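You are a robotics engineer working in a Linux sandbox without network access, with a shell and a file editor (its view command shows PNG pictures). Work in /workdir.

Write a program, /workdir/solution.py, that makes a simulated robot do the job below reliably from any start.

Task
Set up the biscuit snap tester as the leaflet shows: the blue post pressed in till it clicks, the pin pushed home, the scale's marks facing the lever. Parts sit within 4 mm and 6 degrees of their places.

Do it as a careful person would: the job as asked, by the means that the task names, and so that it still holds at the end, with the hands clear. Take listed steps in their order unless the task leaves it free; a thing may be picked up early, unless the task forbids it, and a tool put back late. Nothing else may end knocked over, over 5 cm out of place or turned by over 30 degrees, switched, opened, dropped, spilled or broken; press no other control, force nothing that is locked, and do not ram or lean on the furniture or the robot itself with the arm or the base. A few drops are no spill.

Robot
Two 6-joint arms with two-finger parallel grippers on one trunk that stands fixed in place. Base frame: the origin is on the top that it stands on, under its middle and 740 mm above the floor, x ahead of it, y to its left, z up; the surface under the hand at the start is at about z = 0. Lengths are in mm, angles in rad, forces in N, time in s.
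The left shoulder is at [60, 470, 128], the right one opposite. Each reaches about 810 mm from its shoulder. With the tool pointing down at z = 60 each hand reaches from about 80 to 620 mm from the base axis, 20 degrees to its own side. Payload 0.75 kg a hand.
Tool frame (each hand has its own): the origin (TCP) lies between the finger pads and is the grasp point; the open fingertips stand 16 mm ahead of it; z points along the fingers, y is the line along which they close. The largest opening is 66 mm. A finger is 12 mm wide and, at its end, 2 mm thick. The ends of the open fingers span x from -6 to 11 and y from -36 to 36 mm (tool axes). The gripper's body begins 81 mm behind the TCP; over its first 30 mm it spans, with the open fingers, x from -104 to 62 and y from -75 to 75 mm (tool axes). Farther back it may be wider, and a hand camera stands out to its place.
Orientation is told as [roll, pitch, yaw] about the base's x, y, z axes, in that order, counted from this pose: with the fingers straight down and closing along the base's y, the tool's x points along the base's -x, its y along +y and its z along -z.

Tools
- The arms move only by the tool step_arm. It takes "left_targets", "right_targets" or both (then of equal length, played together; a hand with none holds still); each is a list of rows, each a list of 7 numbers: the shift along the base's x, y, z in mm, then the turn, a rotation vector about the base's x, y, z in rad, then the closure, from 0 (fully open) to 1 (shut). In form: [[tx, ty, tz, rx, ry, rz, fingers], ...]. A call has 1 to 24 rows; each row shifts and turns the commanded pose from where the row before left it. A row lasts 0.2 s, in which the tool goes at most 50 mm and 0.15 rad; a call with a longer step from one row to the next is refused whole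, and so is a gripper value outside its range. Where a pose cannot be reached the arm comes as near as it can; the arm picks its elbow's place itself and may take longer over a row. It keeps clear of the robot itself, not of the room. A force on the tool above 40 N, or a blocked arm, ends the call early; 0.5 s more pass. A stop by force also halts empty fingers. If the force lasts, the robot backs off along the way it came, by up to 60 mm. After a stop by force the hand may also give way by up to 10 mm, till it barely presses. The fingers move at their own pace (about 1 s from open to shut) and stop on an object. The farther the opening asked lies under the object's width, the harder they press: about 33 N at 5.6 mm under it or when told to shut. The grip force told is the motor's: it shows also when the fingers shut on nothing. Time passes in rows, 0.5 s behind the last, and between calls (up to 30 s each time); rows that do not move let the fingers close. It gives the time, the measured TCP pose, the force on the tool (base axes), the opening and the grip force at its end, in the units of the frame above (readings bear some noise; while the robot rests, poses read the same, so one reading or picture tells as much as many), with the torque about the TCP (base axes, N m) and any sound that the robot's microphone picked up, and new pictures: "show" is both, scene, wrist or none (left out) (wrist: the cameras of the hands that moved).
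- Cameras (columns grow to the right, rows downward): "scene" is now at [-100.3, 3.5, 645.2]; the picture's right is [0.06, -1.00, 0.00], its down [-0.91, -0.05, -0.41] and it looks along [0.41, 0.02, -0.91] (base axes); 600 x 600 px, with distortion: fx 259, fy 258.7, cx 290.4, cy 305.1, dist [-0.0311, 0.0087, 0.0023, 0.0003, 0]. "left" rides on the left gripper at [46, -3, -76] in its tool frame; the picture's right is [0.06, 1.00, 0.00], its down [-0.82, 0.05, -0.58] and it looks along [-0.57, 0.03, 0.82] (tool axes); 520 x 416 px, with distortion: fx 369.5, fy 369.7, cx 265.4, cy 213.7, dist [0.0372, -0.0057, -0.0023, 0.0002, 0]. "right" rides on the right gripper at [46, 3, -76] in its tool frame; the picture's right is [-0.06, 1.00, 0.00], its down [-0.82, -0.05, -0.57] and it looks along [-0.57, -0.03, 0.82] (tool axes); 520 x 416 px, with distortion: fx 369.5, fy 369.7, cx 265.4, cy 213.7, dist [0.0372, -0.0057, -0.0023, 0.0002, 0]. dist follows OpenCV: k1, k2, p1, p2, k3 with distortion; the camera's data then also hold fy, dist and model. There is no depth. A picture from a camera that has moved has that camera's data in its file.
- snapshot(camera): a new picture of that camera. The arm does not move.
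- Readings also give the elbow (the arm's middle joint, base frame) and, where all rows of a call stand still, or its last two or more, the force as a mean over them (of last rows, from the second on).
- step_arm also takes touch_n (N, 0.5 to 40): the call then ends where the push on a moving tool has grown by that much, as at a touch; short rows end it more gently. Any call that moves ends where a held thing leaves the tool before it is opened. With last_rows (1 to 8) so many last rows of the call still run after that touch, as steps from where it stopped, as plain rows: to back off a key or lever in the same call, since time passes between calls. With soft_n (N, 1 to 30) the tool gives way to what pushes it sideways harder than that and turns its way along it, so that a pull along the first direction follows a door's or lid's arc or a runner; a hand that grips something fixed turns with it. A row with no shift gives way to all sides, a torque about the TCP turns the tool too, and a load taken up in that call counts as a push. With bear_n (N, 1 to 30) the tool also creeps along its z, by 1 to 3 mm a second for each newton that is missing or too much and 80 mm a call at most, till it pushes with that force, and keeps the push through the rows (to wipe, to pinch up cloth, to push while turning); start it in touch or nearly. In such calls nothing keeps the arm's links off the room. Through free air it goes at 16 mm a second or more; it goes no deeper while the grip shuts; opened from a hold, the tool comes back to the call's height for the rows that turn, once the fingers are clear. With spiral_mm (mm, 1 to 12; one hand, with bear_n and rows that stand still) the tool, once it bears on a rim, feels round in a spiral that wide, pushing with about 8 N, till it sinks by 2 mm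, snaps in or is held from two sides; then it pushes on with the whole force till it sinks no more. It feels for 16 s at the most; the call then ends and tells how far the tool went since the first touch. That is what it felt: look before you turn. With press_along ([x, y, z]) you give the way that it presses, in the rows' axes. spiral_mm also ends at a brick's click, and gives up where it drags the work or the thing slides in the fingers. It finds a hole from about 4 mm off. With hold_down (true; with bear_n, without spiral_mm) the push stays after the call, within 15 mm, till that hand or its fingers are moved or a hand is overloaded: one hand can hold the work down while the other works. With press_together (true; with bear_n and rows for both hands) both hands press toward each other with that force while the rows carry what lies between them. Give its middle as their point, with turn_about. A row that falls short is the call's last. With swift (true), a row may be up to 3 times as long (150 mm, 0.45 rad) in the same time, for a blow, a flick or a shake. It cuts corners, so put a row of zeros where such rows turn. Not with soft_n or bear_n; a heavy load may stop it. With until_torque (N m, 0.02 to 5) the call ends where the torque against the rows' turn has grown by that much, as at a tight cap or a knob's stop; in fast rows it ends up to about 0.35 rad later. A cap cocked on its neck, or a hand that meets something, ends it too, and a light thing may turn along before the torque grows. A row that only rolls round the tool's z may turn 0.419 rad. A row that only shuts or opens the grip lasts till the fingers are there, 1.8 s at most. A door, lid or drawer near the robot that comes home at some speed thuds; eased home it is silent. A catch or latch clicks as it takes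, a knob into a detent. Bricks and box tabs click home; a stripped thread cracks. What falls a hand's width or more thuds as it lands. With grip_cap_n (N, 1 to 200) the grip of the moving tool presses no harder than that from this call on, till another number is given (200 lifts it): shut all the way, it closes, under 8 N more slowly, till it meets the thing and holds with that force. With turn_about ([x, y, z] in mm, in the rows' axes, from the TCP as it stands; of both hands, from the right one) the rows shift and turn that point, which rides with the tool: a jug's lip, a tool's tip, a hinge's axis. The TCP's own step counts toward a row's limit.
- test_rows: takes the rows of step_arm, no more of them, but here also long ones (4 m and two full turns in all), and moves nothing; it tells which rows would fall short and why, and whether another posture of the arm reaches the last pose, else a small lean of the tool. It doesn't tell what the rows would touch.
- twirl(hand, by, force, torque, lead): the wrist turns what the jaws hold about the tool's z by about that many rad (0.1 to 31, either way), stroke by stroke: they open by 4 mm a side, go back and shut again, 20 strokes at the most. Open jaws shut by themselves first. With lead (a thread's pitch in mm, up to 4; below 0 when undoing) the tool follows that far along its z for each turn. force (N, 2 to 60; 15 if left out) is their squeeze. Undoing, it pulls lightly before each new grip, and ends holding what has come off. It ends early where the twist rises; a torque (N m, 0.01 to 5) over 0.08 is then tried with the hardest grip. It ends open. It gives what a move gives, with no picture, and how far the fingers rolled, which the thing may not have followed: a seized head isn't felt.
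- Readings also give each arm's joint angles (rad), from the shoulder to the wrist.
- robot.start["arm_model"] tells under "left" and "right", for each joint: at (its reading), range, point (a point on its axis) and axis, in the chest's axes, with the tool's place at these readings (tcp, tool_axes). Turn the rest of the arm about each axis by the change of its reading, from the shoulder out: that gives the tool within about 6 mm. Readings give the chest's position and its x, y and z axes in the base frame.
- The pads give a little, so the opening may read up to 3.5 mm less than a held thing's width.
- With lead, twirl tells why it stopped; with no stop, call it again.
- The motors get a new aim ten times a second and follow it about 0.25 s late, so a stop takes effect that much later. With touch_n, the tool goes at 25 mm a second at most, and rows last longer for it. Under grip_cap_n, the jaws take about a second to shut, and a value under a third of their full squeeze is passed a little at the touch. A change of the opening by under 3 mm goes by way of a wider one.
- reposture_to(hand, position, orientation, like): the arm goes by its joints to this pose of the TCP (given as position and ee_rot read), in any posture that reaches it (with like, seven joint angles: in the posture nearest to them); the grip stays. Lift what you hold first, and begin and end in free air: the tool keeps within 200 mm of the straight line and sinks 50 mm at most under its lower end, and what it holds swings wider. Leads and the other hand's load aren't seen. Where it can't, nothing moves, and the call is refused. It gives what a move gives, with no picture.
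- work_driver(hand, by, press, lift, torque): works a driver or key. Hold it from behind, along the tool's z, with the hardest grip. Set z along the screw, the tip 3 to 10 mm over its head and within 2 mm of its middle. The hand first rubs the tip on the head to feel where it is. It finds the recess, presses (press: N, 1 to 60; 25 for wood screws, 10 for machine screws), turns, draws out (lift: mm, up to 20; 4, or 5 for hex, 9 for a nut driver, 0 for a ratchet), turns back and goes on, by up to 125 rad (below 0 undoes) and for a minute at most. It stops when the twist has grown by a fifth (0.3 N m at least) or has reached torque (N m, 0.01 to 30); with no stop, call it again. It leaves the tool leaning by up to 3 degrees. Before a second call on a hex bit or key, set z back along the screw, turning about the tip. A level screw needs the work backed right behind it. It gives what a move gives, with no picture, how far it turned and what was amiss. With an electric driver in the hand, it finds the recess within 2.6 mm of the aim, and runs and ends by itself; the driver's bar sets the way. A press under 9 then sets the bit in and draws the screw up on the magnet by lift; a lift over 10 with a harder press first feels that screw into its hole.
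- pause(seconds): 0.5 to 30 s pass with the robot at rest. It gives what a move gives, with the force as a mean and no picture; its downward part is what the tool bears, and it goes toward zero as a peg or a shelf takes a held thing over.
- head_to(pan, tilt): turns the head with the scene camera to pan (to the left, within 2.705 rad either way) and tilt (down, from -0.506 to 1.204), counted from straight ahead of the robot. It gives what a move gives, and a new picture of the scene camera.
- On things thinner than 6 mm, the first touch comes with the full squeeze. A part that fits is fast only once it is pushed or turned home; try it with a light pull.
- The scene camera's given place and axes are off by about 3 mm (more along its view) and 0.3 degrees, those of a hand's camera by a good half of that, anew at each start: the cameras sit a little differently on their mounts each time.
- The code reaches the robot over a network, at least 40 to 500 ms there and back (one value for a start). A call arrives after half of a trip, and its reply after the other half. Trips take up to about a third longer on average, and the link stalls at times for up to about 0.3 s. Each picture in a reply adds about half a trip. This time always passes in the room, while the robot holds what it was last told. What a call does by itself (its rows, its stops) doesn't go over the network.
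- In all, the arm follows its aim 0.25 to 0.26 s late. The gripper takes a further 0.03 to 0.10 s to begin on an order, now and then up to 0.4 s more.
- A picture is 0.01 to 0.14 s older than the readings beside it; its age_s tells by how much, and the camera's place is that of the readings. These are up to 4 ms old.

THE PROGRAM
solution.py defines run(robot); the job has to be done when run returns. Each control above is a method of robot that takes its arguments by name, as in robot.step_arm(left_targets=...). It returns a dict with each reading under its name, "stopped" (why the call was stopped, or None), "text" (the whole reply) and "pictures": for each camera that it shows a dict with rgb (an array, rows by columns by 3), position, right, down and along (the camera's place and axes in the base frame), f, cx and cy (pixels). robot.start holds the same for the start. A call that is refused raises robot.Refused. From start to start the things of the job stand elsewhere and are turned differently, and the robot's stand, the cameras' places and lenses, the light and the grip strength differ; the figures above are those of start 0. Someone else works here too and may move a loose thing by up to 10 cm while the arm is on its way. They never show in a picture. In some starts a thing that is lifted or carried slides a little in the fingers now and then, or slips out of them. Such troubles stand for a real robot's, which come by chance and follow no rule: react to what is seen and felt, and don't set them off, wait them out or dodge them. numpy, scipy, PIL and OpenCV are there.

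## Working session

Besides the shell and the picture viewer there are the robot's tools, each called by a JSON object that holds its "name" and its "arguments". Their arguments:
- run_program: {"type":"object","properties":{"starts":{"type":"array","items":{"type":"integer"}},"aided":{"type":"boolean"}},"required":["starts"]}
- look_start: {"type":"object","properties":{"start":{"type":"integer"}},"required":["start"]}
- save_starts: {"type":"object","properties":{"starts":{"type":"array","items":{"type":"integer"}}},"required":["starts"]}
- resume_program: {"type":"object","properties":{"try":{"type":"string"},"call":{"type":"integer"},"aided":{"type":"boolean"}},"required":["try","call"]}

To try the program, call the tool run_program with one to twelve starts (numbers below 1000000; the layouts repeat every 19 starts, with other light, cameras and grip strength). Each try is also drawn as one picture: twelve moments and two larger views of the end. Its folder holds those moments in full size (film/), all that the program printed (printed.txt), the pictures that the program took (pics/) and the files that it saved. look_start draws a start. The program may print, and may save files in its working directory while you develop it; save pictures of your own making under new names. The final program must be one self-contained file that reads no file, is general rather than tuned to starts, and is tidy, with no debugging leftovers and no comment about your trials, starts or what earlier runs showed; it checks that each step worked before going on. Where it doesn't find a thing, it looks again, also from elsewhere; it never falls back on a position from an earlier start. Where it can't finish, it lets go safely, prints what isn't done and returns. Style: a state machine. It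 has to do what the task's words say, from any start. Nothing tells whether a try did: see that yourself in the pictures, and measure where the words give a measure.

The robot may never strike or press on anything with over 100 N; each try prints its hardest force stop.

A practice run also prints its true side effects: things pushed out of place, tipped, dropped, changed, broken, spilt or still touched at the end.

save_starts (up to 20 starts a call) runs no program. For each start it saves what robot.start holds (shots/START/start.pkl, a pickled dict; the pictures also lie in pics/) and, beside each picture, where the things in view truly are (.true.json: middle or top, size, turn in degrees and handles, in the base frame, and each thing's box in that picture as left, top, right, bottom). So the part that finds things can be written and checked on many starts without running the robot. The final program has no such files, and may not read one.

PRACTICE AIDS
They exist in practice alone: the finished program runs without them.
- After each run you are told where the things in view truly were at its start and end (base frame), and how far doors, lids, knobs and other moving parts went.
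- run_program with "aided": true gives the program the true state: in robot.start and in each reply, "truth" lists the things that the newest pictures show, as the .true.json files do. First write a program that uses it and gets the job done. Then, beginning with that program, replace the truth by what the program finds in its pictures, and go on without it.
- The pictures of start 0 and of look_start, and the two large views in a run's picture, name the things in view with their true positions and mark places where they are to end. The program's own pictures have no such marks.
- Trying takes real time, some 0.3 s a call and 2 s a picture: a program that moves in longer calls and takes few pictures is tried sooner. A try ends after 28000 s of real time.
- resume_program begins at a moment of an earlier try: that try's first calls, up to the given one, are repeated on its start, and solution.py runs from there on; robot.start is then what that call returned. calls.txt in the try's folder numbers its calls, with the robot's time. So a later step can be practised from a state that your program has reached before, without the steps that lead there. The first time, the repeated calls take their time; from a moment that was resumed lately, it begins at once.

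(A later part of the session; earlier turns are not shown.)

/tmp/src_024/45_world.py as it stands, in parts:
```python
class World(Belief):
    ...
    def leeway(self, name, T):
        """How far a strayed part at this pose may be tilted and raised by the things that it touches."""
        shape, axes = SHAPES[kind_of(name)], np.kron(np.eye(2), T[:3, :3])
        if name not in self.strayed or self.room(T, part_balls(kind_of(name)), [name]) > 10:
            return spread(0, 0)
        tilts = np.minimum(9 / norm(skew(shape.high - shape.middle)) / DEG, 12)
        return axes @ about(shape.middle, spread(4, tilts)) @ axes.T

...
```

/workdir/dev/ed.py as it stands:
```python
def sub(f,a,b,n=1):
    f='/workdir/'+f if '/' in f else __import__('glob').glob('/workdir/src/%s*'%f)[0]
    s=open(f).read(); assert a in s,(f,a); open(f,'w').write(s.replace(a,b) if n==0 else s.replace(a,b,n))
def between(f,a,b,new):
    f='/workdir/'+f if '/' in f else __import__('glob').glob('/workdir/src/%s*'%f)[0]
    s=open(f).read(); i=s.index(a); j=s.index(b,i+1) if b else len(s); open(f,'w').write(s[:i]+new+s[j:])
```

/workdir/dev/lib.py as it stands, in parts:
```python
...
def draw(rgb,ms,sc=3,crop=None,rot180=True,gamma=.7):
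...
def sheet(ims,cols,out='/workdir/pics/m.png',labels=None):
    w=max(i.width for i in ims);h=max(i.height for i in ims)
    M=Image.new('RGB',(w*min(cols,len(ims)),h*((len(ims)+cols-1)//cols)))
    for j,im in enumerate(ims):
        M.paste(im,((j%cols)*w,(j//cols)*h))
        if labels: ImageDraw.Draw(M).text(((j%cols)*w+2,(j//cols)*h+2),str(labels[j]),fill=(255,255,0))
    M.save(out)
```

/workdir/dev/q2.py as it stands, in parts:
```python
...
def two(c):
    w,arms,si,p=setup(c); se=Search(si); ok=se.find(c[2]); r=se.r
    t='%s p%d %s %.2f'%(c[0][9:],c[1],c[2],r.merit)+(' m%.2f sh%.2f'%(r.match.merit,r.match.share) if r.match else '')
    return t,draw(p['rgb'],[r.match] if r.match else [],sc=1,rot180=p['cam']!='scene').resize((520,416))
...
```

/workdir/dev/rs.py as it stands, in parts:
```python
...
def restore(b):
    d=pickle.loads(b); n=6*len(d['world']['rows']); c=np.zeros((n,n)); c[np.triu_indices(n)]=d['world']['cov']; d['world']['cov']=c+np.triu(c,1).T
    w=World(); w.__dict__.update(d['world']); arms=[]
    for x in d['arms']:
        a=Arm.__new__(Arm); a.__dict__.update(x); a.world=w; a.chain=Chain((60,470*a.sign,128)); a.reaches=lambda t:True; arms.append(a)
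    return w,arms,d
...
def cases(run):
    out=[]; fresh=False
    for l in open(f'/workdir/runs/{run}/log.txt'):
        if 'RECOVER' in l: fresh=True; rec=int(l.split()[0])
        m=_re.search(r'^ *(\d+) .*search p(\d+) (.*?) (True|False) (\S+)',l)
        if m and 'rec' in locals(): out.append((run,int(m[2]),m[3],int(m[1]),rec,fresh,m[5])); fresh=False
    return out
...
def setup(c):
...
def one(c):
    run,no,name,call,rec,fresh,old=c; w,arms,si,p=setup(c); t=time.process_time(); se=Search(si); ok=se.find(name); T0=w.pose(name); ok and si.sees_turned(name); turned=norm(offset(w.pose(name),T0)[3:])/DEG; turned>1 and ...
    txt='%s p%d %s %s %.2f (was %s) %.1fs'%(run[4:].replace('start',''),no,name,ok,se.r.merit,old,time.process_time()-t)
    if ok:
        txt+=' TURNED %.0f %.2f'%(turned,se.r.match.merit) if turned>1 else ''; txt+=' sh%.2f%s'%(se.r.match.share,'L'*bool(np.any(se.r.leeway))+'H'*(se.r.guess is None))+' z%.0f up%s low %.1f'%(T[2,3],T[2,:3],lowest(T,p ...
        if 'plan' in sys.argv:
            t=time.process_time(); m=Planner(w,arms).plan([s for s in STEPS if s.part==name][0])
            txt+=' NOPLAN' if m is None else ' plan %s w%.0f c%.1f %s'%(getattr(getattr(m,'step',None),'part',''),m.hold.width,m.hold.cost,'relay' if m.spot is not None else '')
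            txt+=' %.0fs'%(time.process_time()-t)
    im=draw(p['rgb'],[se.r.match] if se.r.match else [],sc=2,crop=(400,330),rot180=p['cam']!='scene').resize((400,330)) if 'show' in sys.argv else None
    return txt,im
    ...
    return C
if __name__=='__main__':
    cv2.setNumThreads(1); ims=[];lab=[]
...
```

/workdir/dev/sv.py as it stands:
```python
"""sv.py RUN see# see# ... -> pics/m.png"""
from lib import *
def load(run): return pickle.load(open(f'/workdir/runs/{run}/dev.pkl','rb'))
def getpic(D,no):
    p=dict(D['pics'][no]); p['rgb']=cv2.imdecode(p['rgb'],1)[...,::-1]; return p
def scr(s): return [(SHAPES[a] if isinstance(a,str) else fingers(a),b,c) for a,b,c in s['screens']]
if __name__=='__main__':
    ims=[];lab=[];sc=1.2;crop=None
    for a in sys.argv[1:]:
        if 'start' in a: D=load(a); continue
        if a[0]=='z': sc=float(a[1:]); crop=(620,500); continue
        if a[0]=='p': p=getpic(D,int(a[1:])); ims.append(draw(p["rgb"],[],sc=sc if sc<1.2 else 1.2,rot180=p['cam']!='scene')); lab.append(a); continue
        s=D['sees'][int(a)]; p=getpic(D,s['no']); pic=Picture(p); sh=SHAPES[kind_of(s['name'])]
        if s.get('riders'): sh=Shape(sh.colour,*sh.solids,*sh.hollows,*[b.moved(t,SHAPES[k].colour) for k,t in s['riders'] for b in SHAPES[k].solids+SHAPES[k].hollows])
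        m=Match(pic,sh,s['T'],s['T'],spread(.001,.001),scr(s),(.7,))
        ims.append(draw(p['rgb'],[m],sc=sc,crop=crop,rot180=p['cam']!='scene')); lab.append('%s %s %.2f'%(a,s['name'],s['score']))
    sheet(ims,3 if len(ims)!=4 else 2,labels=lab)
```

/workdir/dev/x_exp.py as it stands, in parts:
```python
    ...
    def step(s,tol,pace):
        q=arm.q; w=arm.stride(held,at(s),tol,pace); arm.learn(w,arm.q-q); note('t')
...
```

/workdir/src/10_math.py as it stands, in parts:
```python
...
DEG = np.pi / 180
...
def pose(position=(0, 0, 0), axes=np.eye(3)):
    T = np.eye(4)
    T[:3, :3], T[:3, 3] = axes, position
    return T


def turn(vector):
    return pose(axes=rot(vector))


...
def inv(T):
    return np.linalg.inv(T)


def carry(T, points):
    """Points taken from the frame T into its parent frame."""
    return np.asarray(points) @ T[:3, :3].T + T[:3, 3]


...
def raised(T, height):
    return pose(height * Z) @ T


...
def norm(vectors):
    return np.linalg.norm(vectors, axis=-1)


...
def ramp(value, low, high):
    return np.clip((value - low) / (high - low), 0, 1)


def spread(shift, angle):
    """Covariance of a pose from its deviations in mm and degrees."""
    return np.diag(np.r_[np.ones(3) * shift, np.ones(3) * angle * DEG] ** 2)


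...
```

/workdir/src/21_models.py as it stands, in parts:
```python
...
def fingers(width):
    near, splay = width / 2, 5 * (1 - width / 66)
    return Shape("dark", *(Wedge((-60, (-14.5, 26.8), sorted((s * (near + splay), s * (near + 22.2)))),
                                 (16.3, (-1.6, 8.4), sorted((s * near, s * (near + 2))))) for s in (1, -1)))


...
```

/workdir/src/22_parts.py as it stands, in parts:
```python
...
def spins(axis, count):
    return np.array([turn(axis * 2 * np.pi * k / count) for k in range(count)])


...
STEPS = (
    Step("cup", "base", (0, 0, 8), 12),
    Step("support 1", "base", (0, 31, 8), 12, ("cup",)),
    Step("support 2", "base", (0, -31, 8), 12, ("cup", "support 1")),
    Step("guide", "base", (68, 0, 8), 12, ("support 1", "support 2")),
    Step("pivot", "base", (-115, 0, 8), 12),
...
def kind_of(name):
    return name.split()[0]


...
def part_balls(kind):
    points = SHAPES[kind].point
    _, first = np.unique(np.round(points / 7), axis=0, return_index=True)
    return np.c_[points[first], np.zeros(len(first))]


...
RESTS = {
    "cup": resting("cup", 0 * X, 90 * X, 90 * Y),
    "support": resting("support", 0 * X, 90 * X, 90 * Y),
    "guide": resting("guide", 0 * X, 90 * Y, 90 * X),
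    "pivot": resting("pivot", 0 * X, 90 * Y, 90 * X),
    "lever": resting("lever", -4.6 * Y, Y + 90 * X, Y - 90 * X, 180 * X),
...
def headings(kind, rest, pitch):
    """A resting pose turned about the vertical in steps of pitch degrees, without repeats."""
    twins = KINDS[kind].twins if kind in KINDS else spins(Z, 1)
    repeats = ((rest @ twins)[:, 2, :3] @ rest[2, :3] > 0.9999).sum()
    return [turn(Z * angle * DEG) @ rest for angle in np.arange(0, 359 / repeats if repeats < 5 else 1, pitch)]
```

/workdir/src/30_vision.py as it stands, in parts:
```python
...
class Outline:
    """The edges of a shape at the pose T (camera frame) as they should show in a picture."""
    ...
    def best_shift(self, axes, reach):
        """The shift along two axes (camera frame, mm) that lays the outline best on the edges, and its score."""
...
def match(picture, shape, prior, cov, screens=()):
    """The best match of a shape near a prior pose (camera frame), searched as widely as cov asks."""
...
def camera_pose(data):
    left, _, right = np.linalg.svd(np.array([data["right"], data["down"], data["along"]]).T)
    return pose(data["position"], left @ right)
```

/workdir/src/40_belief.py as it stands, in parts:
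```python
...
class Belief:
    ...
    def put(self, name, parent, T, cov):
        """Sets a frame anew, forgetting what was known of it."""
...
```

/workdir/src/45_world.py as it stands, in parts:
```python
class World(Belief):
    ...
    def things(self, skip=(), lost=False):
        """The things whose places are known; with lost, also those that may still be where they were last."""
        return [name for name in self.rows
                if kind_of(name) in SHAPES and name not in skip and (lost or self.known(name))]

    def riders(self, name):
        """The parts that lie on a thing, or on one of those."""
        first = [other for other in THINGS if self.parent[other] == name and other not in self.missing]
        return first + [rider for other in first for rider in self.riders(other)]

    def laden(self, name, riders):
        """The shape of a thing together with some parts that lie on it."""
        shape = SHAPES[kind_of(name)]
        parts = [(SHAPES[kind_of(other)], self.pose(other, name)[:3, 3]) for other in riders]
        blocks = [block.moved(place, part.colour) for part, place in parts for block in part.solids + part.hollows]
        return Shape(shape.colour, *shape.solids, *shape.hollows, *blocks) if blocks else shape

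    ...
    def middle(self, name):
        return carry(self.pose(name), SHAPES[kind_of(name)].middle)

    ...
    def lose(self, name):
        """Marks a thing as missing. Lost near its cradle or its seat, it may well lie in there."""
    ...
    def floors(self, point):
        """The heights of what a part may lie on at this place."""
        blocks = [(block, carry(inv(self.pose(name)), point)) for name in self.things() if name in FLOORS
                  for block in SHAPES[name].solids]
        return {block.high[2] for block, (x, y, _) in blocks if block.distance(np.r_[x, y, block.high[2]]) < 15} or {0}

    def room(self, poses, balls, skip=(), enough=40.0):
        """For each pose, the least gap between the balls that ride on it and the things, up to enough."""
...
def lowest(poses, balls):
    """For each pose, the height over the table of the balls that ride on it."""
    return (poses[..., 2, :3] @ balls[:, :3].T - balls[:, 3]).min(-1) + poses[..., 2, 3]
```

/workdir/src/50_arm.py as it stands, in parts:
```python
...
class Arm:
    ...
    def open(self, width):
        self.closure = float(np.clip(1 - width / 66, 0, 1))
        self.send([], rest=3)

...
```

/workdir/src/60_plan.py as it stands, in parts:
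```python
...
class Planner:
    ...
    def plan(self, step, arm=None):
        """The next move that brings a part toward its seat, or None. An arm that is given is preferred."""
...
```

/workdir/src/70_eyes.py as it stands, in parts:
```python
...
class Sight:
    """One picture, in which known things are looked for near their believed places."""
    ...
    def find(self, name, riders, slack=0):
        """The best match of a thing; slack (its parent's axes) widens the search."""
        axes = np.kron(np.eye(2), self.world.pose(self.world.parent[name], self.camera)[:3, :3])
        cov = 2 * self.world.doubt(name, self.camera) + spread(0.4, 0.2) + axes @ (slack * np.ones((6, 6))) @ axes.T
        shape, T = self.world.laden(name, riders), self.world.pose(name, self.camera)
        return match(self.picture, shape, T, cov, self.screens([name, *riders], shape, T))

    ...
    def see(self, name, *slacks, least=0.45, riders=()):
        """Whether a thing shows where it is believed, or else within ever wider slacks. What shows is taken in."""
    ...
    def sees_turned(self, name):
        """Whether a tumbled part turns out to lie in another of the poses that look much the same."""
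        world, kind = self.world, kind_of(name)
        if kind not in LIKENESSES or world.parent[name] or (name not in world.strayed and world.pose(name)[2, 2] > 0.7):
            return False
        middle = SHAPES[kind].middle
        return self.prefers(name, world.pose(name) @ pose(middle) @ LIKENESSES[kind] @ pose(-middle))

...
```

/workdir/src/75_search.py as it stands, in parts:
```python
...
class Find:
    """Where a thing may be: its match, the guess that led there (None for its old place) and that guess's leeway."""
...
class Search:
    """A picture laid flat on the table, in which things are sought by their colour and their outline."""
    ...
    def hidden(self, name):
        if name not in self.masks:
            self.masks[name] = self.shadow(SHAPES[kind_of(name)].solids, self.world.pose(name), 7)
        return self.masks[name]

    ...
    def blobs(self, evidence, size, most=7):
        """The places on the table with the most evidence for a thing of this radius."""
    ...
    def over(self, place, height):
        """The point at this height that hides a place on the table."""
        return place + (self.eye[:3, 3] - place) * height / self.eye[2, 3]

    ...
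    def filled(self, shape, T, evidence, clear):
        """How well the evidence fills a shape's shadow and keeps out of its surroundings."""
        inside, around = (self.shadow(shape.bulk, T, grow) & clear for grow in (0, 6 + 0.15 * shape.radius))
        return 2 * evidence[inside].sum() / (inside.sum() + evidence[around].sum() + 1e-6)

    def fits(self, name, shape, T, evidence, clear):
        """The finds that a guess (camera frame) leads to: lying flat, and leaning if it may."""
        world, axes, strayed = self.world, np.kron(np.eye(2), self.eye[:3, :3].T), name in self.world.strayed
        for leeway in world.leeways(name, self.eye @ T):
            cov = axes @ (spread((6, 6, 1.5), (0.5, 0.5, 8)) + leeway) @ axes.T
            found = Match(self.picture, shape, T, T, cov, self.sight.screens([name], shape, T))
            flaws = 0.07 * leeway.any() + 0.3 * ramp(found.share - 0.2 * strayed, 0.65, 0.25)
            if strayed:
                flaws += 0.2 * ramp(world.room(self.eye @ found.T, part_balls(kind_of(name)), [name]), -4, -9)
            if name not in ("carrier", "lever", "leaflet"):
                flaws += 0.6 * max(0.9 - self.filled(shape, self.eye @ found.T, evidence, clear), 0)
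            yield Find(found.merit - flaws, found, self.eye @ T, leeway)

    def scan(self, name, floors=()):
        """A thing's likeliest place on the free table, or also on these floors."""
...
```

```bash
cd /workdir/dev; export OMP_NUM_THREADS=1 OPENBLAS_NUM_THREADS=1; cat > ln.py <<'E'
"""ln.py case...: search test; case = RUN:pNo or 176:NNN"""
from rs import *
import json, rs
from PIL import Image
def hand(no):
    f='/workdir/runs/040_start176/pics/%s_right'%no; p=json.load(open(f+'.json')); p['rgb']=np.array(Image.open(f+'.png'))[...,:3]; p['cam']='right'
    D=pickle.load(open('/workdir/runs/039_start157/states.pkl','rb')); w,arms,d=restore([b for n,s,b in D if s=='CHOOSE'][-3]); assert 'large' in d['done'] and 'medium' not in d['done'],d['done']
    w.lose('medium'); w.put('cam',None,camera_pose(p),spread(15,3))
    si=Sight(w,'cam',p,[(fingers(66),w.pose('right','right camera'),1.0)]); print(si.see('holder'),si.see('base'),end=' '); return w,arms,si,p,'medium'
def get(a):
    r,no=a.split(':')
    if r=='176': return hand(no)
    r=os.path.basename(sorted(glob.glob('/workdir/runs/*_start'+r))[-1]); c=[c for c in cases(r) if c[1]==int(no)][0]; return (*setup(c),c[2])
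def two(a):
    w,arms,si,p,name=get(a); t=time.process_time(); se=Search(si); ok=se.find(name); r=se.r; T=w.pose(name)
    txt='%s %s %.2f'%(a,name,r.merit)+(' m%.2f sh%.2f'%(r.match.merit,r.match.share) if r.match else '')+' %.0fs'%(time.process_time()-t)
    if ok:
        txt+=' turned'*bool(si.sees_turned(name))+' mid%s up%s room %.1f'%(w.middle(name).round(),T[2,:3].round(2),w.room(T,part_balls(kind_of(name)),[name]))
        if 'plan' in sys.argv:
            m=Planner(w,arms).plan([s for s in STEPS if s.part==name][0]); txt+=' NOPLAN' if m is None else ' plan %s w%.0f c%.1f'%(m.step.part,m.hold.width,m.hold.cost)
    return txt,draw(p['rgb'],[r.match] if r.match else [],sc=1.5,crop=(400,330),rot180=p['cam']!='scene').resize((400,330))
if __name__=='__main__':
    cv2.setNumThreads(1); ims=[];lab=[]
    for t,im in Pool(2).imap(two,[a for a in sys.argv[1:] if ':' in a]): print(t,flush=True); ims.append(im); lab.append(t[:40])
    sheet(ims,4,labels=lab)
E
time timeout 200 python3 ln.py plan 176:500 176:507 176:509 146:187 146:208 148:89 102:109 103:140 96:109 101:104 101:70 99:58 142:133 142:65 148:40 95:81 2>&1 | cut -c1-150
```

```text
multiprocessing.pool.RemoteTraceback: 
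"""
Traceback (most recent call last):
  File "/workdir/dev/ln.py", line 15, in two
    w,arms,si,p,name=get(a); t=time.process_time(); se=Search(si); ok=se.find(name); r=se.r; T=w.pose(name)
                     ~~~^^^
  File "/workdir/dev/ln.py", line 12, in get
    if r=='176': return hand(no)
                        ~~~~^^^^
  File "/workdir/dev/ln.py", line 7, in hand
    D=pickle.load(open('/workdir/runs/039_start157/states.pkl','rb')); w,arms,d=restore([b for n,s,b in D if s=='CHOOSE'][-3]); assert 'large' in d['d
                                                                                                                                                  ~^^^
KeyError: 'done'
"""

The above exception was the direct cause of the following exception:

Traceback (most recent call last):
  File "/workdir/dev/ln.py", line 24, in <module>
    for t,im in Pool(2).imap(two,[a for a in sys.argv[1:] if ':' in a]): print(t,flush=True); ims.append(im); lab.append(t[:40])
                ~~~~~~~~~~~~^^^^^^^^^^^^^^^^^^^^^^^^^^^^^^^^^^^^^^^^^^^
KeyError: 'done'
real	0m0.607s
user	0m0.556s
sys	0m0.095s
```

View /workdir/pics/m.png

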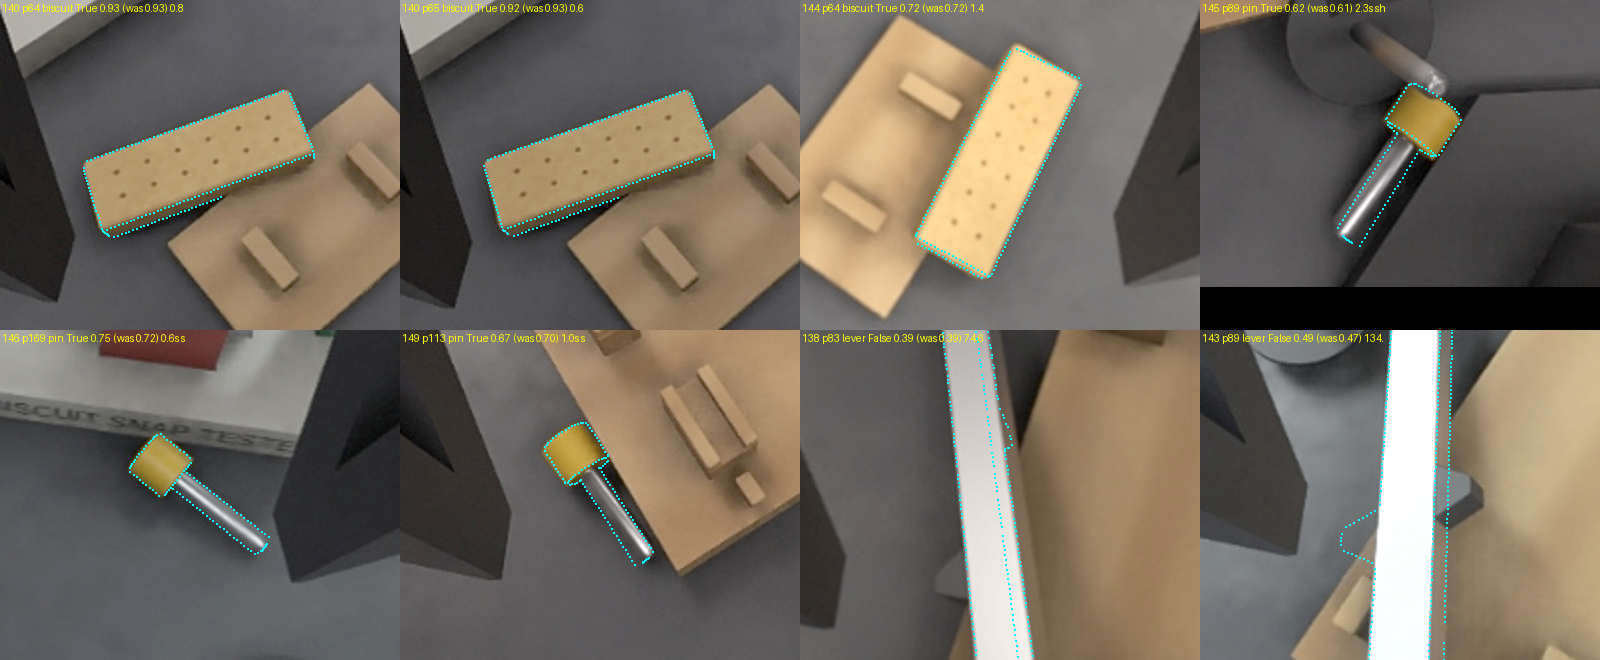

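```bash
cd /workdir/dev; export OMP_NUM_THREADS=1 OPENBLAS_NUM_THREADS=1; sed -i "s/; assert 'large' in.*/; assert w.parent['large'] and not w.parent['medium']/" ln.py
time timeout 200 python3 ln.py plan 176:500 176:507 176:509 146:187 146:208 148:89 102:109 103:140 96:109 101:104 101:70 99:58 142:133 142:65 148:40 95:81 2>&1 | cut -c1-150 | tail -16
```

```text
                     ~~~^^^
  File "/workdir/dev/ln.py", line 13, in get
    r=os.path.basename(sorted(glob.glob('/workdir/runs/*_start'+r))[-1]); c=[c for c in cases(r) if c[1]==int(no)][0]; return (*setup(c),c[2])
                                                                            ~~~~~~~~~~~~~~~~~~~~~~~~~~~~~~~~~~~~~~^^^
IndexError: list index out of range
"""

The above exception was the direct cause of the following exception:

Traceback (most recent call last):
  File "/workdir/dev/ln.py", line 24, in <module>
    for t,im in Pool(2).imap(two,[a for a in sys.argv[1:] if ':' in a]): print(t,flush=True); ims.append(im); lab.append(t[:40])
                ~~~~~~~~~~~~^^^^^^^^^^^^^^^^^^^^^^^^^^^^^^^^^^^^^^^^^^^
IndexError: list index out of range
real	0m29.426s
user	0m56.849s
sys	0m0.813s
```

```bash
cd /workdir/dev; export OMP_NUM_THREADS=1 OPENBLAS_NUM_THREADS=1; sed -i "s/'+r))\[-1\]); c=/'+r))[0]); c=/" ln.py
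time timeout 200 python3 ln.py plan 176:500 176:507 176:509 146:187 146:208 148:89 102:109 103:140 96:109 101:104 101:70 99:58 142:133 142:65 148:40 95:81 2>&1 | cut -c1-150 | tail -16
```

```text
176:500 medium 0.37 m0.51 sh0.90 0s
176:507 medium 0.20 m0.48 sh0.71 0s
176:509 medium 0.26 m0.58 sh1.00 0s
146:187 scale 0.28 m0.48 sh0.79 12s
146:208 carrier 0.51 m0.56 sh0.97 14s
148:89 pin 0.48 m0.51 sh0.81 1s
102:109 scale 0.72 m0.82 sh1.00 12s mid[362. 401.  22.] up[-1.  0. -0.] room 27.9 plan scale w6 c5.3
103:140 scale 0.44 m0.56 sh1.00 5s
96:109 scale 0.49 m0.79 sh0.16 9s
101:104 pin 0.45 m0.74 sh0.83 2s
101:70 biscuit 0.74 m0.74 sh0.93 1s mid[474. 313.   5.] up[-0. -0.  1.] room 0.2 plan biscuit w29 c0.5
99:58 pivot 0.46 m0.63 sh0.78 3s
True True True False True True 142:133 carrier 0.48 m0.90 sh0.08 14s
142:65 pivot 0.47 m0.60 sh0.74 3s
148:40 guide 0.46 m0.78 sh0.63 3s
95:81 biscuit 0.92 m0.92 sh1.00 0s mid[429. 341.   6.] up[ 0. -0.  1.] room 6.3 plan biscuit w29 c0.6
real	0m49.278s
user	1m30.545s
sys	0m1.008s
```

View /workdir/pics/m.png

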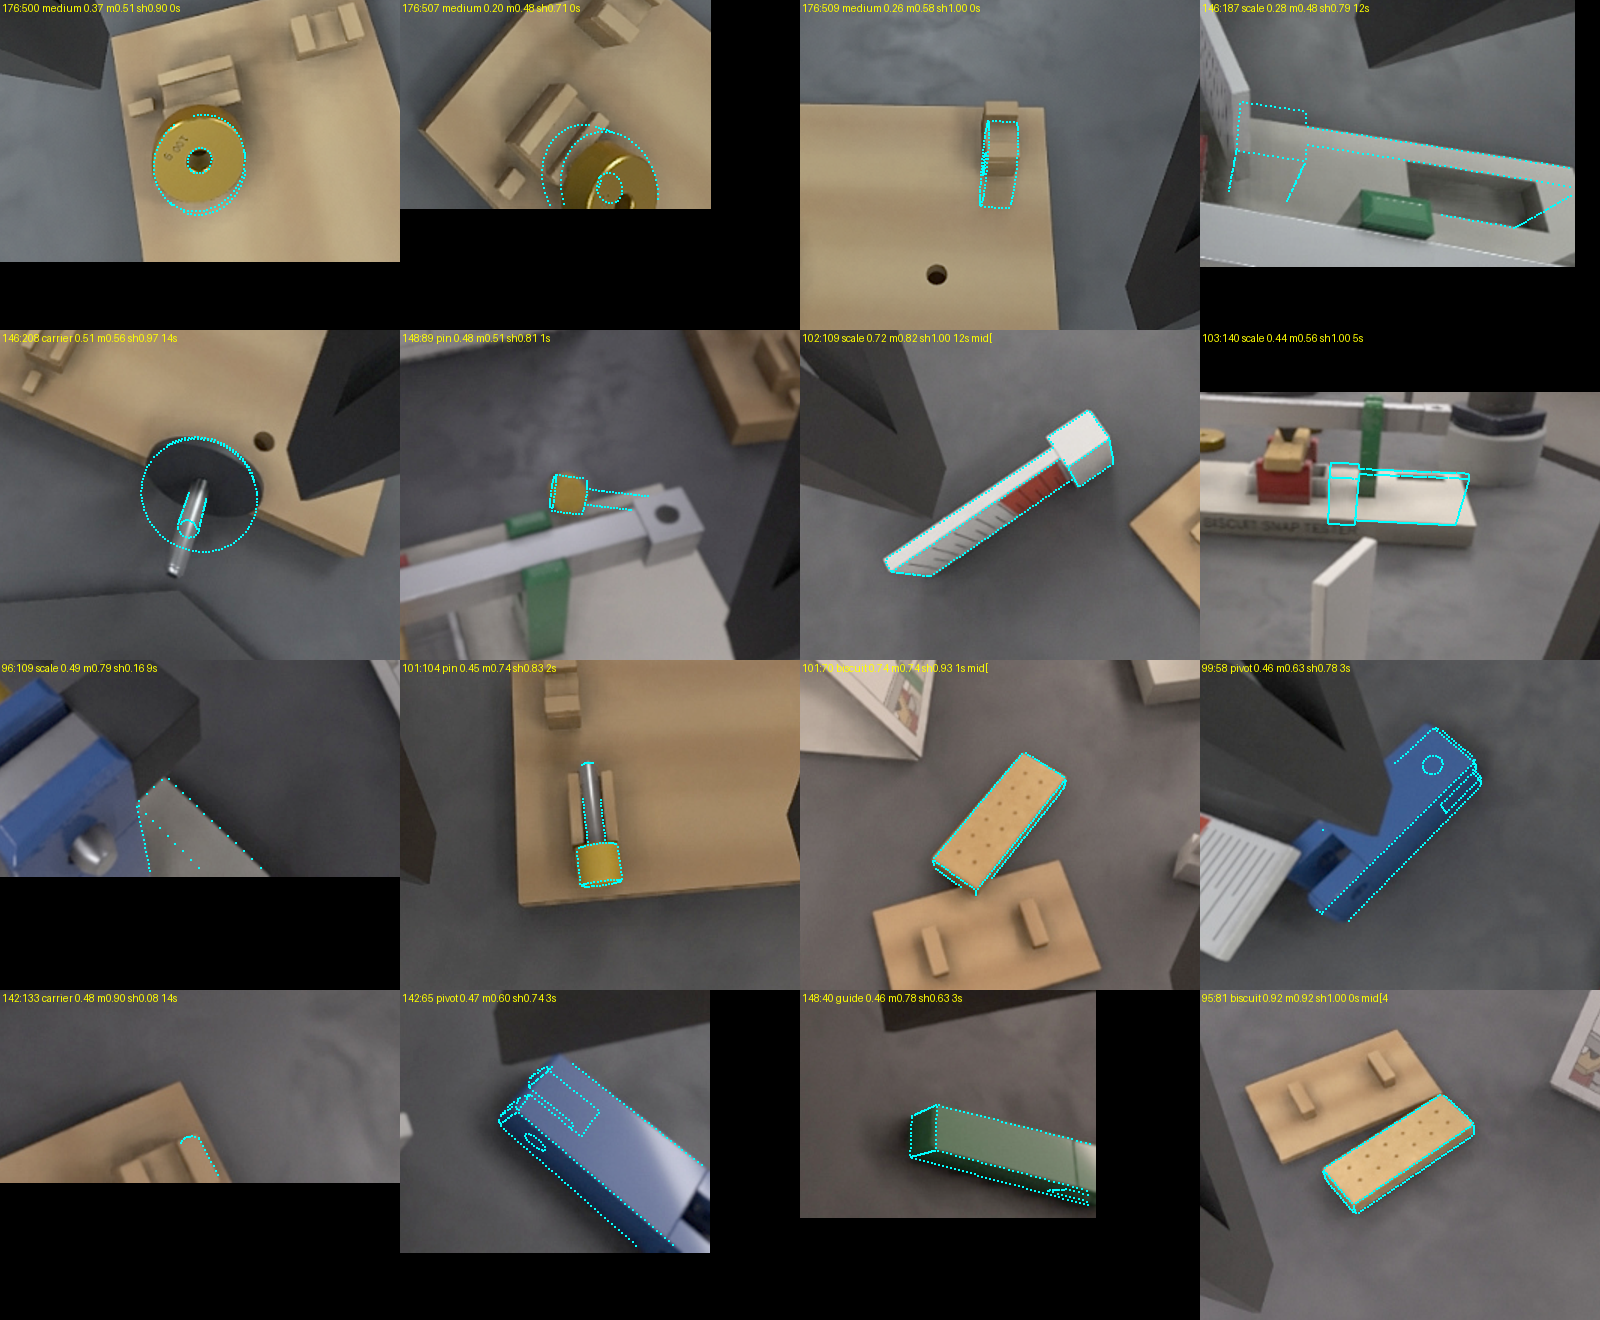

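```bash
cd /workdir/dev; export OMP_NUM_THREADS=1 OPENBLAS_NUM_THREADS=1; cat > /tmp/e25.py <<'E'
import sys,glob; sys.path.insert(0,'/workdir/dev')
from ed import *
between('75','    def over(self','    def filled(self','''    def over(self, point, height):
        """The point at this height that shows in the same pixel as a given one."""
        return point + (self.eye[:3, 3] - point) * (height - point[2]) / (self.eye[2, 3] - point[2])

    def lying(self, kind, shape, blob, rest):
        """The poses in which a thing that rests in this way would hide that place."""
        pitch = np.clip(5 * norm(blob - self.eye[:3, 3]) / (shape.radius * self.coarse.focal[0]) / DEG, 4, 18)
        for T in headings(kind, rest, pitch):
            middle = carry(T, shape.bulk[0].middle if kind == "pin" else shape.middle)
            if kind != "leaflet" or T[0, 1] >= 0.7:
                yield pose(self.over(blob, middle[2]) - middle) @ T

    def leaning(self, name, shape, T):
        """The poses in which a part that shows much as at T has one side up on another thing."""
        balls, middle = part_balls(kind_of(name)), carry(T, shape.middle)
        for floor, spin, rise in product({0} | self.world.floors(middle), spins(Z, 12), (9, 17, 25, 33, 41)):
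            slope = rise / np.ptp(carry(T, balls[:, :3]) @ spin[:3, 0])
            if slope < 0.9:
                tilted = turn(np.arcsin(slope) * spin[:3, 1]) @ pose(-middle) @ T
                tilted = pose(self.over(middle, floor - lowest(tilted, balls))) @ tilted
                if abs(self.world.room(tilted, balls, [name])) < 7:
                    yield tilted

    def guesses(self, shape, poses):
        """Of some poses, the few that suit the edges best when shifted over the table; in the camera's frame."""
        back, found = inv(self.eye), []
        for T in poses:
            outline = Outline(self.coarse, shape, back @ T, self.sight.fixed, 200)
            if len(outline.pixels) >= 12:
                shift, score = outline.best_shift(back[:3, :2].T, 0.55 * shape.radius)
                found.append((score, pose(shift) @ outline.T))
        return [T for score, T in sorted(found, key=lambda guess: -guess[0])[:4] if score > 0.3]

''')
between('75','    def scan(self','    def best(self','''    def scan(self, name, floors=()):
        """A thing's likeliest place on the free table, or also on these floors or leaning on something."""
        world, kind, best, near = self.world, kind_of(name), Find(0.0), {}
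        shape = world.laden(name, world.riders(name))
        clear = self.shown & ~np.any([self.hidden(other) for other in world.things([name, *floors])], 0)
        evidence = self.evidence(shape.colour, clear)
        if kind == "scale":
            evidence = np.maximum(evidence, self.evidence("red", clear))
        for k, blob in enumerate(self.blobs(evidence, shape.radius)):
            heights = world.floors(self.over(blob, 30)) if floors else [0]
            for height, (fallen, rest) in product(heights, enumerate(RESTS[kind])):
                for T in self.guesses(shape, self.lying(kind, shape, blob, raised(rest, height))):
                    new = max(self.fits(name, shape, T, evidence, clear))
                    new.merit -= bool(fallen) * min(0.02 + 12 / (new.match.length + 1), 0.12)
                    best, near[k, fallen] = max(best, new), max(near.get((k, fallen), new), new)
                    if new.merit < max(best.merit, 0.6) - 0.25:
                        break
            if best.merit > (0.7 if shape.radius > 100 else 0.8):
                break
        for flat in sorted(near.values(), reverse=True)[:5] if floors and self.sight.camera != "scene" else ():
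            if best.merit < 0.68 and flat.merit > 0.15:
                for T in self.guesses(shape, self.leaning(name, shape, self.eye @ flat.match.T)):
                    best = max([best] + [new for new in self.fits(name, shape, T, evidence, clear) if new.leeway.any()])
        return best

''')
E
python3 /tmp/e25.py; time timeout 280 python3 ln.py plan 176:500 176:507 176:509 146:187 146:208 148:89 102:109 103:140 96:109 101:104 101:70 99:58 142:133 142:65 148:40 95:81 2>&1 | cut -c1-150 | tail -16
```

```text
176:500 medium 0.45 m0.59 sh1.00 2s
176:507 medium 0.36 m0.76 sh0.53 1s
176:509 medium 0.27 m0.58 sh0.86 1s
146:187 scale 0.29 m0.48 sh0.85 13s
146:208 carrier 0.82 m0.89 sh1.00 10s mid[ 189. -409.   32.] up[-0.24  0.91  0.33] room 1.0 plan carrier w52 c9.1
148:89 pin 0.48 m0.51 sh0.81 2s
102:109 scale 0.72 m0.82 sh1.00 8s mid[362. 401.  22.] up[-1.  0. -0.] room 27.9 plan scale w6 c5.3
103:140 scale 0.50 m0.61 sh0.95 5s
96:109 scale 0.61 m0.99 sh0.08 10s mid[411. 160.  53.] up[-0.47 -0.8   0.37] room -4.1 plan scale w44 c9.1
101:104 pin 0.49 m0.67 sh1.00 2s
101:70 biscuit 0.74 m0.74 sh0.93 2s mid[474. 313.   5.] up[-0. -0.  1.] room 0.2 plan biscuit w29 c0.5
99:58 pivot 0.51 m0.86 sh0.60 3s
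True True True True True False 142:133 carrier 0.55 m0.92 sh0.11 15s
142:65 pivot 0.48 m0.61 sh0.74 2s
148:40 guide 0.46 m0.78 sh0.63 2s
95:81 biscuit 0.92 m0.92 sh1.00 0s mid[429. 341.   6.] up[ 0. -0.  1.] room 6.3 plan biscuit w29 c0.6
real	0m54.734s
user	1m39.947s
sys	0m1.073s
```

View /workdir/pics/m.png

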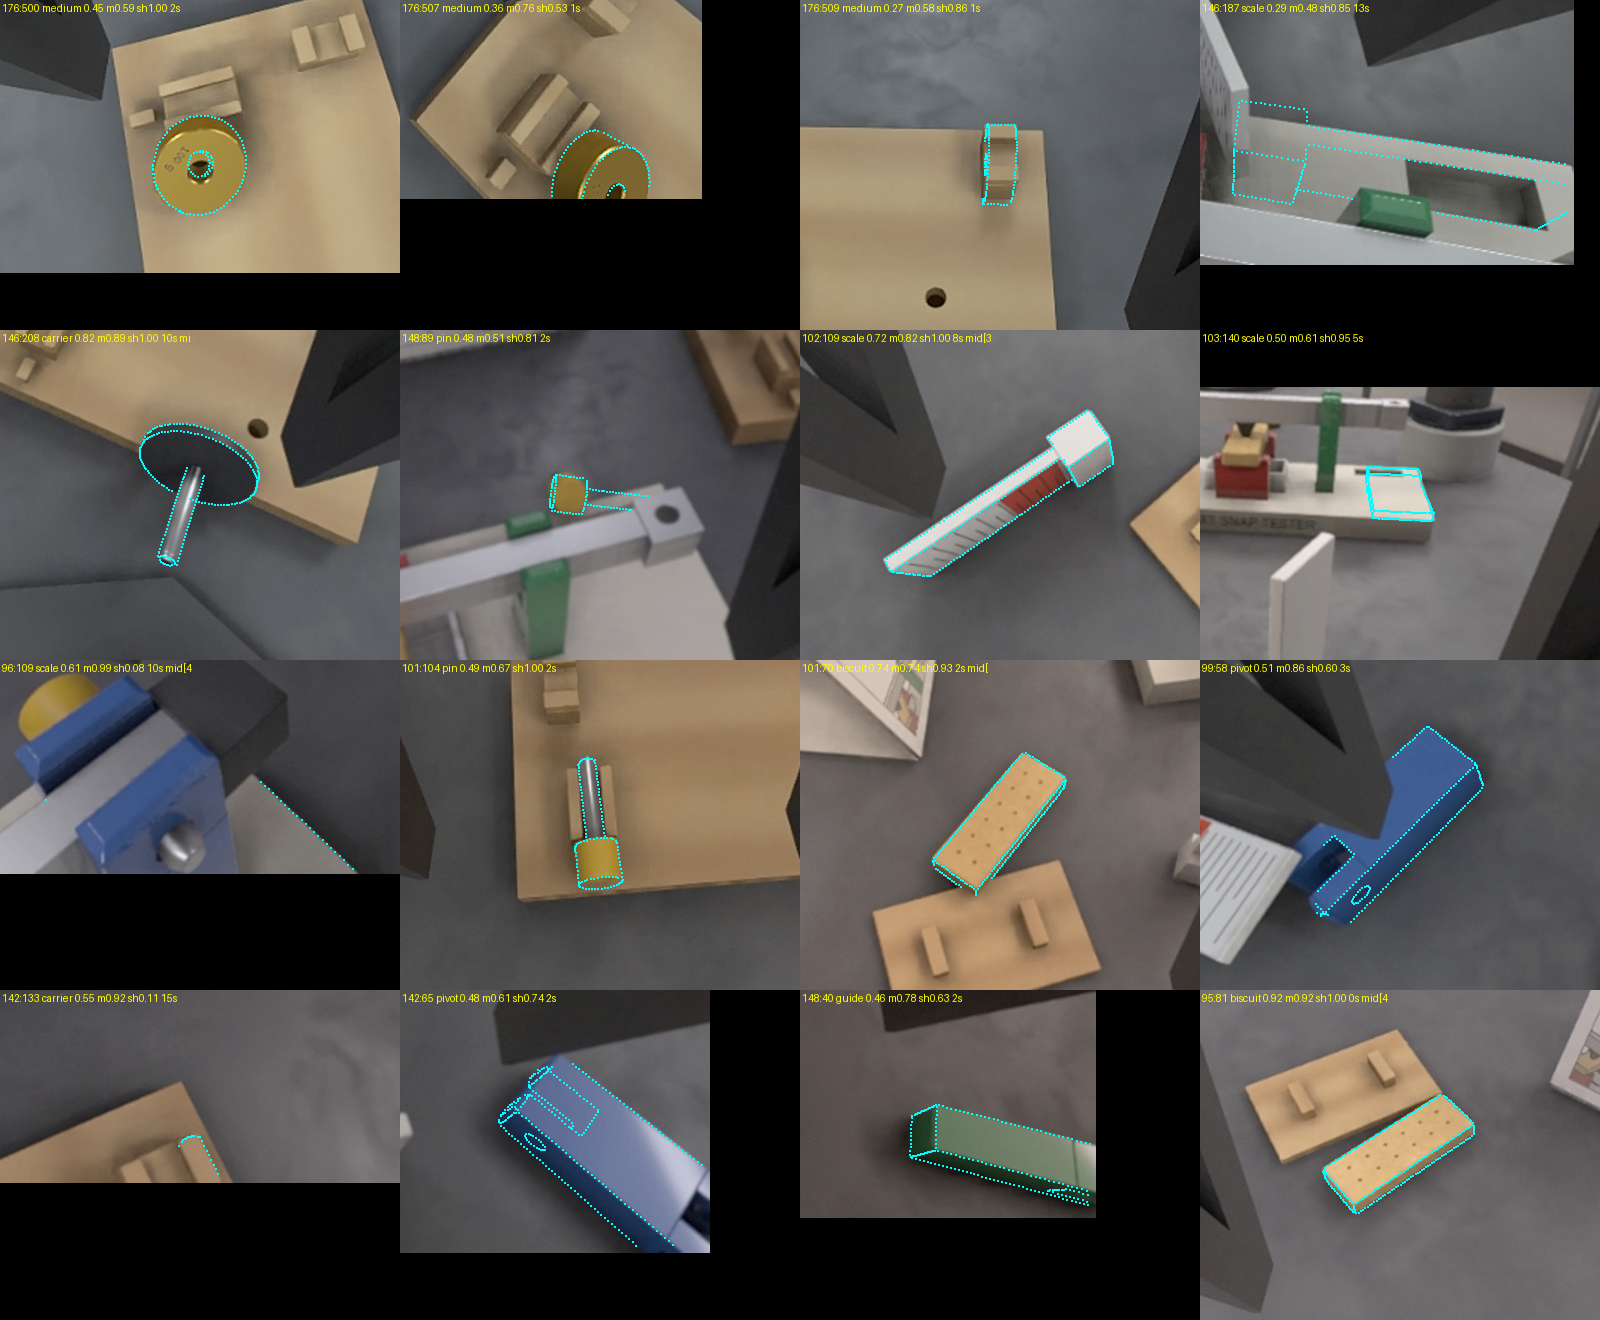

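```bash
cd /workdir/dev; export OMP_NUM_THREADS=1 OPENBLAS_NUM_THREADS=1; cat > ln2.py <<'E'
from ln import *
_f=Search.fits; _l=Search.leaning
def fits(s,name,shape,T,ev,clear):
    for f in _f(s,name,shape,T,ev,clear):
        W=s.eye@f.match.T
        if getattr(s,'L',0) and f.leeway.any() and f.match.merit>float(sys.argv[2]): print('  %.2f m%.2f sur%.0f sh%.2f fill%.2f room%.1f mid'%(f.merit,f.match.merit,f.match.surprise,f.match.share,s.filled(shape,W,ev,clear),s.world.room(W,part_balls(kind_of(name)),[name])),carry(W,shape.middle).round(),'z',W[:3,2].round(2))
        yield f
def leaning(s,name,shape,T):
    s.L=1; r=list(_l(s,name,shape,T)); print('lean',len(r),carry(T,shape.middle).round(),T[:3,2].round(2)); return r
Search.fits=fits; Search.leaning=leaning
print(two(sys.argv[1])[0])
E
python3 ln2.py 176:500 .5;  python3 ln2.py 176:507 .6; python3 ln2.py 101:104 .6
```

```text
True True lean 51 [ 284. -406.   23.] [0.07 0.17 0.98]
  0.45 m0.59 sur0 sh1.00 fill0.79 room-3.9 mid [ 285. -402.   29.] z [ 0.2  -0.05  0.98]
  0.40 m0.54 sur1 sh1.00 fill0.79 room-4.1 mid [ 286. -402.   28.] z [ 0.05 -0.06  1.  ]
lean 81 [ 354. -374.   36.] [-0. -1. -0.]
  0.36 m0.67 sur0 sh1.00 fill0.49 room2.0 mid [ 350. -362.   53.] z [-0.06 -0.96 -0.26]
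  0.26 m0.55 sur0 sh0.85 fill0.53 room-2.4 mid [ 354. -374.   36.] z [ 0.05 -1.   -0.04]
  0.27 m0.56 sur0 sh0.86 fill0.53 room-2.6 mid [ 354. -373.   35.] z [ 0.05 -1.   -0.04]
lean 100 [ 353. -372.   40.] [0. 0. 1.]
  -0.05 m0.61 sur0 sh0.30 fill0.58 room-6.3 mid [ 360. -365.   11.] z [-0.18 -0.13  0.97]
  0.03 m0.74 sur1 sh0.21 fill0.58 room-7.7 mid [ 361. -365.   10.] z [-0.21  0.13  0.97]
  -0.03 m0.68 sur0 sh0.20 fill0.58 room-7.7 mid [ 360. -364.   10.] z [ 0.06 -0.28  0.96]
  -0.06 m0.58 sur0 sh0.29 fill0.58 room-6.0 mid [ 360. -365.   10.] z [-0.12 -0.19  0.98]
176:500 medium 0.45 m0.59 sh1.00 2s
True True lean 93 [ 287. -393.   36.] [-0.01 -0.21  0.98]
  0.36 m0.76 sur2 sh0.53 fill0.77 room-4.5 mid [ 286. -402.   29.] z [-0.02 -0.58  0.81]
  0.34 m0.73 sur2 sh0.53 fill0.77 room3.2 mid [ 284. -398.   37.] z [-0.   -0.56  0.83]
  0.31 m0.78 sur2 sh0.53 fill0.77 room-6.1 mid [ 287. -402.   27.] z [-0.02 -0.58  0.81]
  0.30 m0.78 sur2 sh0.53 fill0.77 room-6.4 mid [ 287. -403.   27.] z [-0.02 -0.58  0.81]
176:507 medium 0.36 m0.76 sh0.53 1s
lean 90 [ 330. -188.   27.] [-0.03  0.01  1.  ]
  0.46 m0.77 sur1 sh0.71 fill0.68 room-0.7 mid [ 329. -188.   31.] z [-0.08  0.5   0.86]
  0.49 m0.67 sur3 sh1.00 fill0.72 room6.4 mid [ 325. -188.   43.] z [0.04 0.72 0.7 ]
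  0.31 m0.68 sur3 sh0.70 fill0.68 room-5.2 mid [ 331. -188.   21.] z [-0.05  0.02  1.  ]
  0.32 m0.67 sur3 sh0.70 fill0.68 room-5.2 mid [ 331. -188.   21.] z [-0.06 -0.06  1.  ]
lean 93 [ 344. -183.   37.] [-0.13 -0.03  0.99]
lean 15 [ 308. -190.   45.] [ 0. -1. -0.]
lean 24 [ 378. -175.   57.] [ 0. -1. -0.]
101:104 pin 0.49 m0.67 sh1.00 2s
```

```bash
cd /workdir/dev; export OMP_NUM_THREADS=1 OPENBLAS_NUM_THREADS=1; cat > /tmp/e26.py <<'E'
import sys,glob; sys.path.insert(0,'/workdir/dev')
from ed import *
sub('75','def guesses(self, shape, poses):','def guesses(self, shape, poses, most=4):')
sub('75','-guess[0])[:4] if','-guess[0])[:most] if')
sub('75','self.eye @ flat.match.T)):','self.eye @ flat.match.T), 24):')
sub('75','''            if strayed:
''','''            if strayed:
                flaws += ramp(found.share, 0.4, 0)
''')
E
python3 /tmp/e26.py; python3 ln2.py 176:500 .62; python3 ln2.py 101:104 .75; grep "search p.* scale" ../runs/038_start146/log.txt | awk '$4>="p186" && length($4)==4 {printf "%s %s, ",$4,$7}'; echo; for s in 138 143; do grep "search p.* lever" ../runs/038_start$s/log.txt | awk '{printf "%s %s, ",$4,$7}' | cut -c1-400; done; python3 sv.py z0.9 038_start146 p187 p191 p192 038_start138 p83 038_start143 p89 038_start148 p93
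```

```text
True True lean 51 [ 284. -406.   23.] [0.07 0.17 0.98]
  0.61 m0.79 sur2 sh1.00 fill0.79 room-4.8 mid [ 285. -402.   28.] z [-0.02 -0.53  0.85]
  0.58 m0.79 sur3 sh1.00 fill0.79 room-5.7 mid [ 285. -402.   27.] z [-0.03 -0.53  0.85]
  0.65 m0.79 sur0 sh1.00 fill0.78 room-1.3 mid [ 286. -402.   31.] z [-0.02 -0.53  0.85]
  0.62 m0.77 sur2 sh1.00 fill0.78 room1.5 mid [ 286. -402.   34.] z [-0.03 -0.54  0.84]
  0.64 m0.78 sur2 sh1.00 fill0.79 room-2.2 mid [ 286. -402.   31.] z [-0.03 -0.54  0.84]
  0.62 m0.76 sur4 sh1.00 fill0.78 room-1.4 mid [ 286. -402.   31.] z [-0.01 -0.53  0.85]
lean 81 [ 354. -374.   36.] [-0. -1. -0.]
  0.36 m0.67 sur0 sh1.00 fill0.49 room2.0 mid [ 350. -362.   53.] z [-0.06 -0.96 -0.26]
  0.35 m0.67 sur0 sh1.00 fill0.49 room2.1 mid [ 350. -362.   53.] z [-0.06 -0.96 -0.26]
  0.36 m0.68 sur0 sh1.00 fill0.49 room2.1 mid [ 350. -362.   53.] z [-0.06 -0.96 -0.26]
  0.35 m0.67 sur0 sh1.00 fill0.49 room2.1 mid [ 350. -363.   53.] z [-0.06 -0.96 -0.27]
lean 100 [ 353. -372.   40.] [0. 0. 1.]
  -0.44 m0.74 sur1 sh0.21 fill0.58 room-7.7 mid [ 361. -365.   10.] z [-0.21  0.13  0.97]
  -0.54 m0.68 sur0 sh0.20 fill0.58 room-7.7 mid [ 360. -364.   10.] z [ 0.06 -0.28  0.96]
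176:500 medium 0.65 m0.79 sh1.00 4s mid[ 286. -402.   32.] up[-0.    0.53  0.85] room -1.0
lean 90 [ 330. -188.   27.] [-0.03  0.01  1.  ]
  0.46 m0.77 sur1 sh0.71 fill0.68 room-0.7 mid [ 329. -188.   31.] z [-0.08  0.5   0.86]
  0.50 m0.79 sur1 sh0.74 fill0.68 room2.5 mid [ 329. -188.   34.] z [-0.09  0.26  0.96]
lean 93 [ 344. -183.   37.] [-0.13 -0.03  0.99]
lean 15 [ 308. -190.   45.] [ 0. -1. -0.]
lean 24 [ 378. -175.   57.] [ 0. -1. -0.]
101:104 pin 0.51 m0.73 sh1.00 6s
p187 0.33, p188 0.53, p189 0.52, p190 0.52, p191 0.40, p192 0.50, p193 0.33, p194 0.41, p195 0.30, p196 0.21, p197 0.56, p198 0.29, p199 0.21, p200 0.00, p201 0.00, p202 0.24, p203 0.06, p204 0.00, p205 0.04, 
p83 0.39, p84 0.62, p86 0.43, p87 0.13, p88 0.24, p89 0.30, p90 0.46, p91 0.00, p92 0.00, p93 0.00, p94 0.00, p95 0.00, p96 0.44, p97 0.00, p98 0.15, p99 0.00, p100 0.00, p101 0.00, 
p89 0.47, p90 0.56, p92 0.00, p93 0.51, p94 0.33, p95 0.00, p96 0.70, p97 0.65, p98 0.64, p99 0.66, p100 0.66, p101 0.65, 
```

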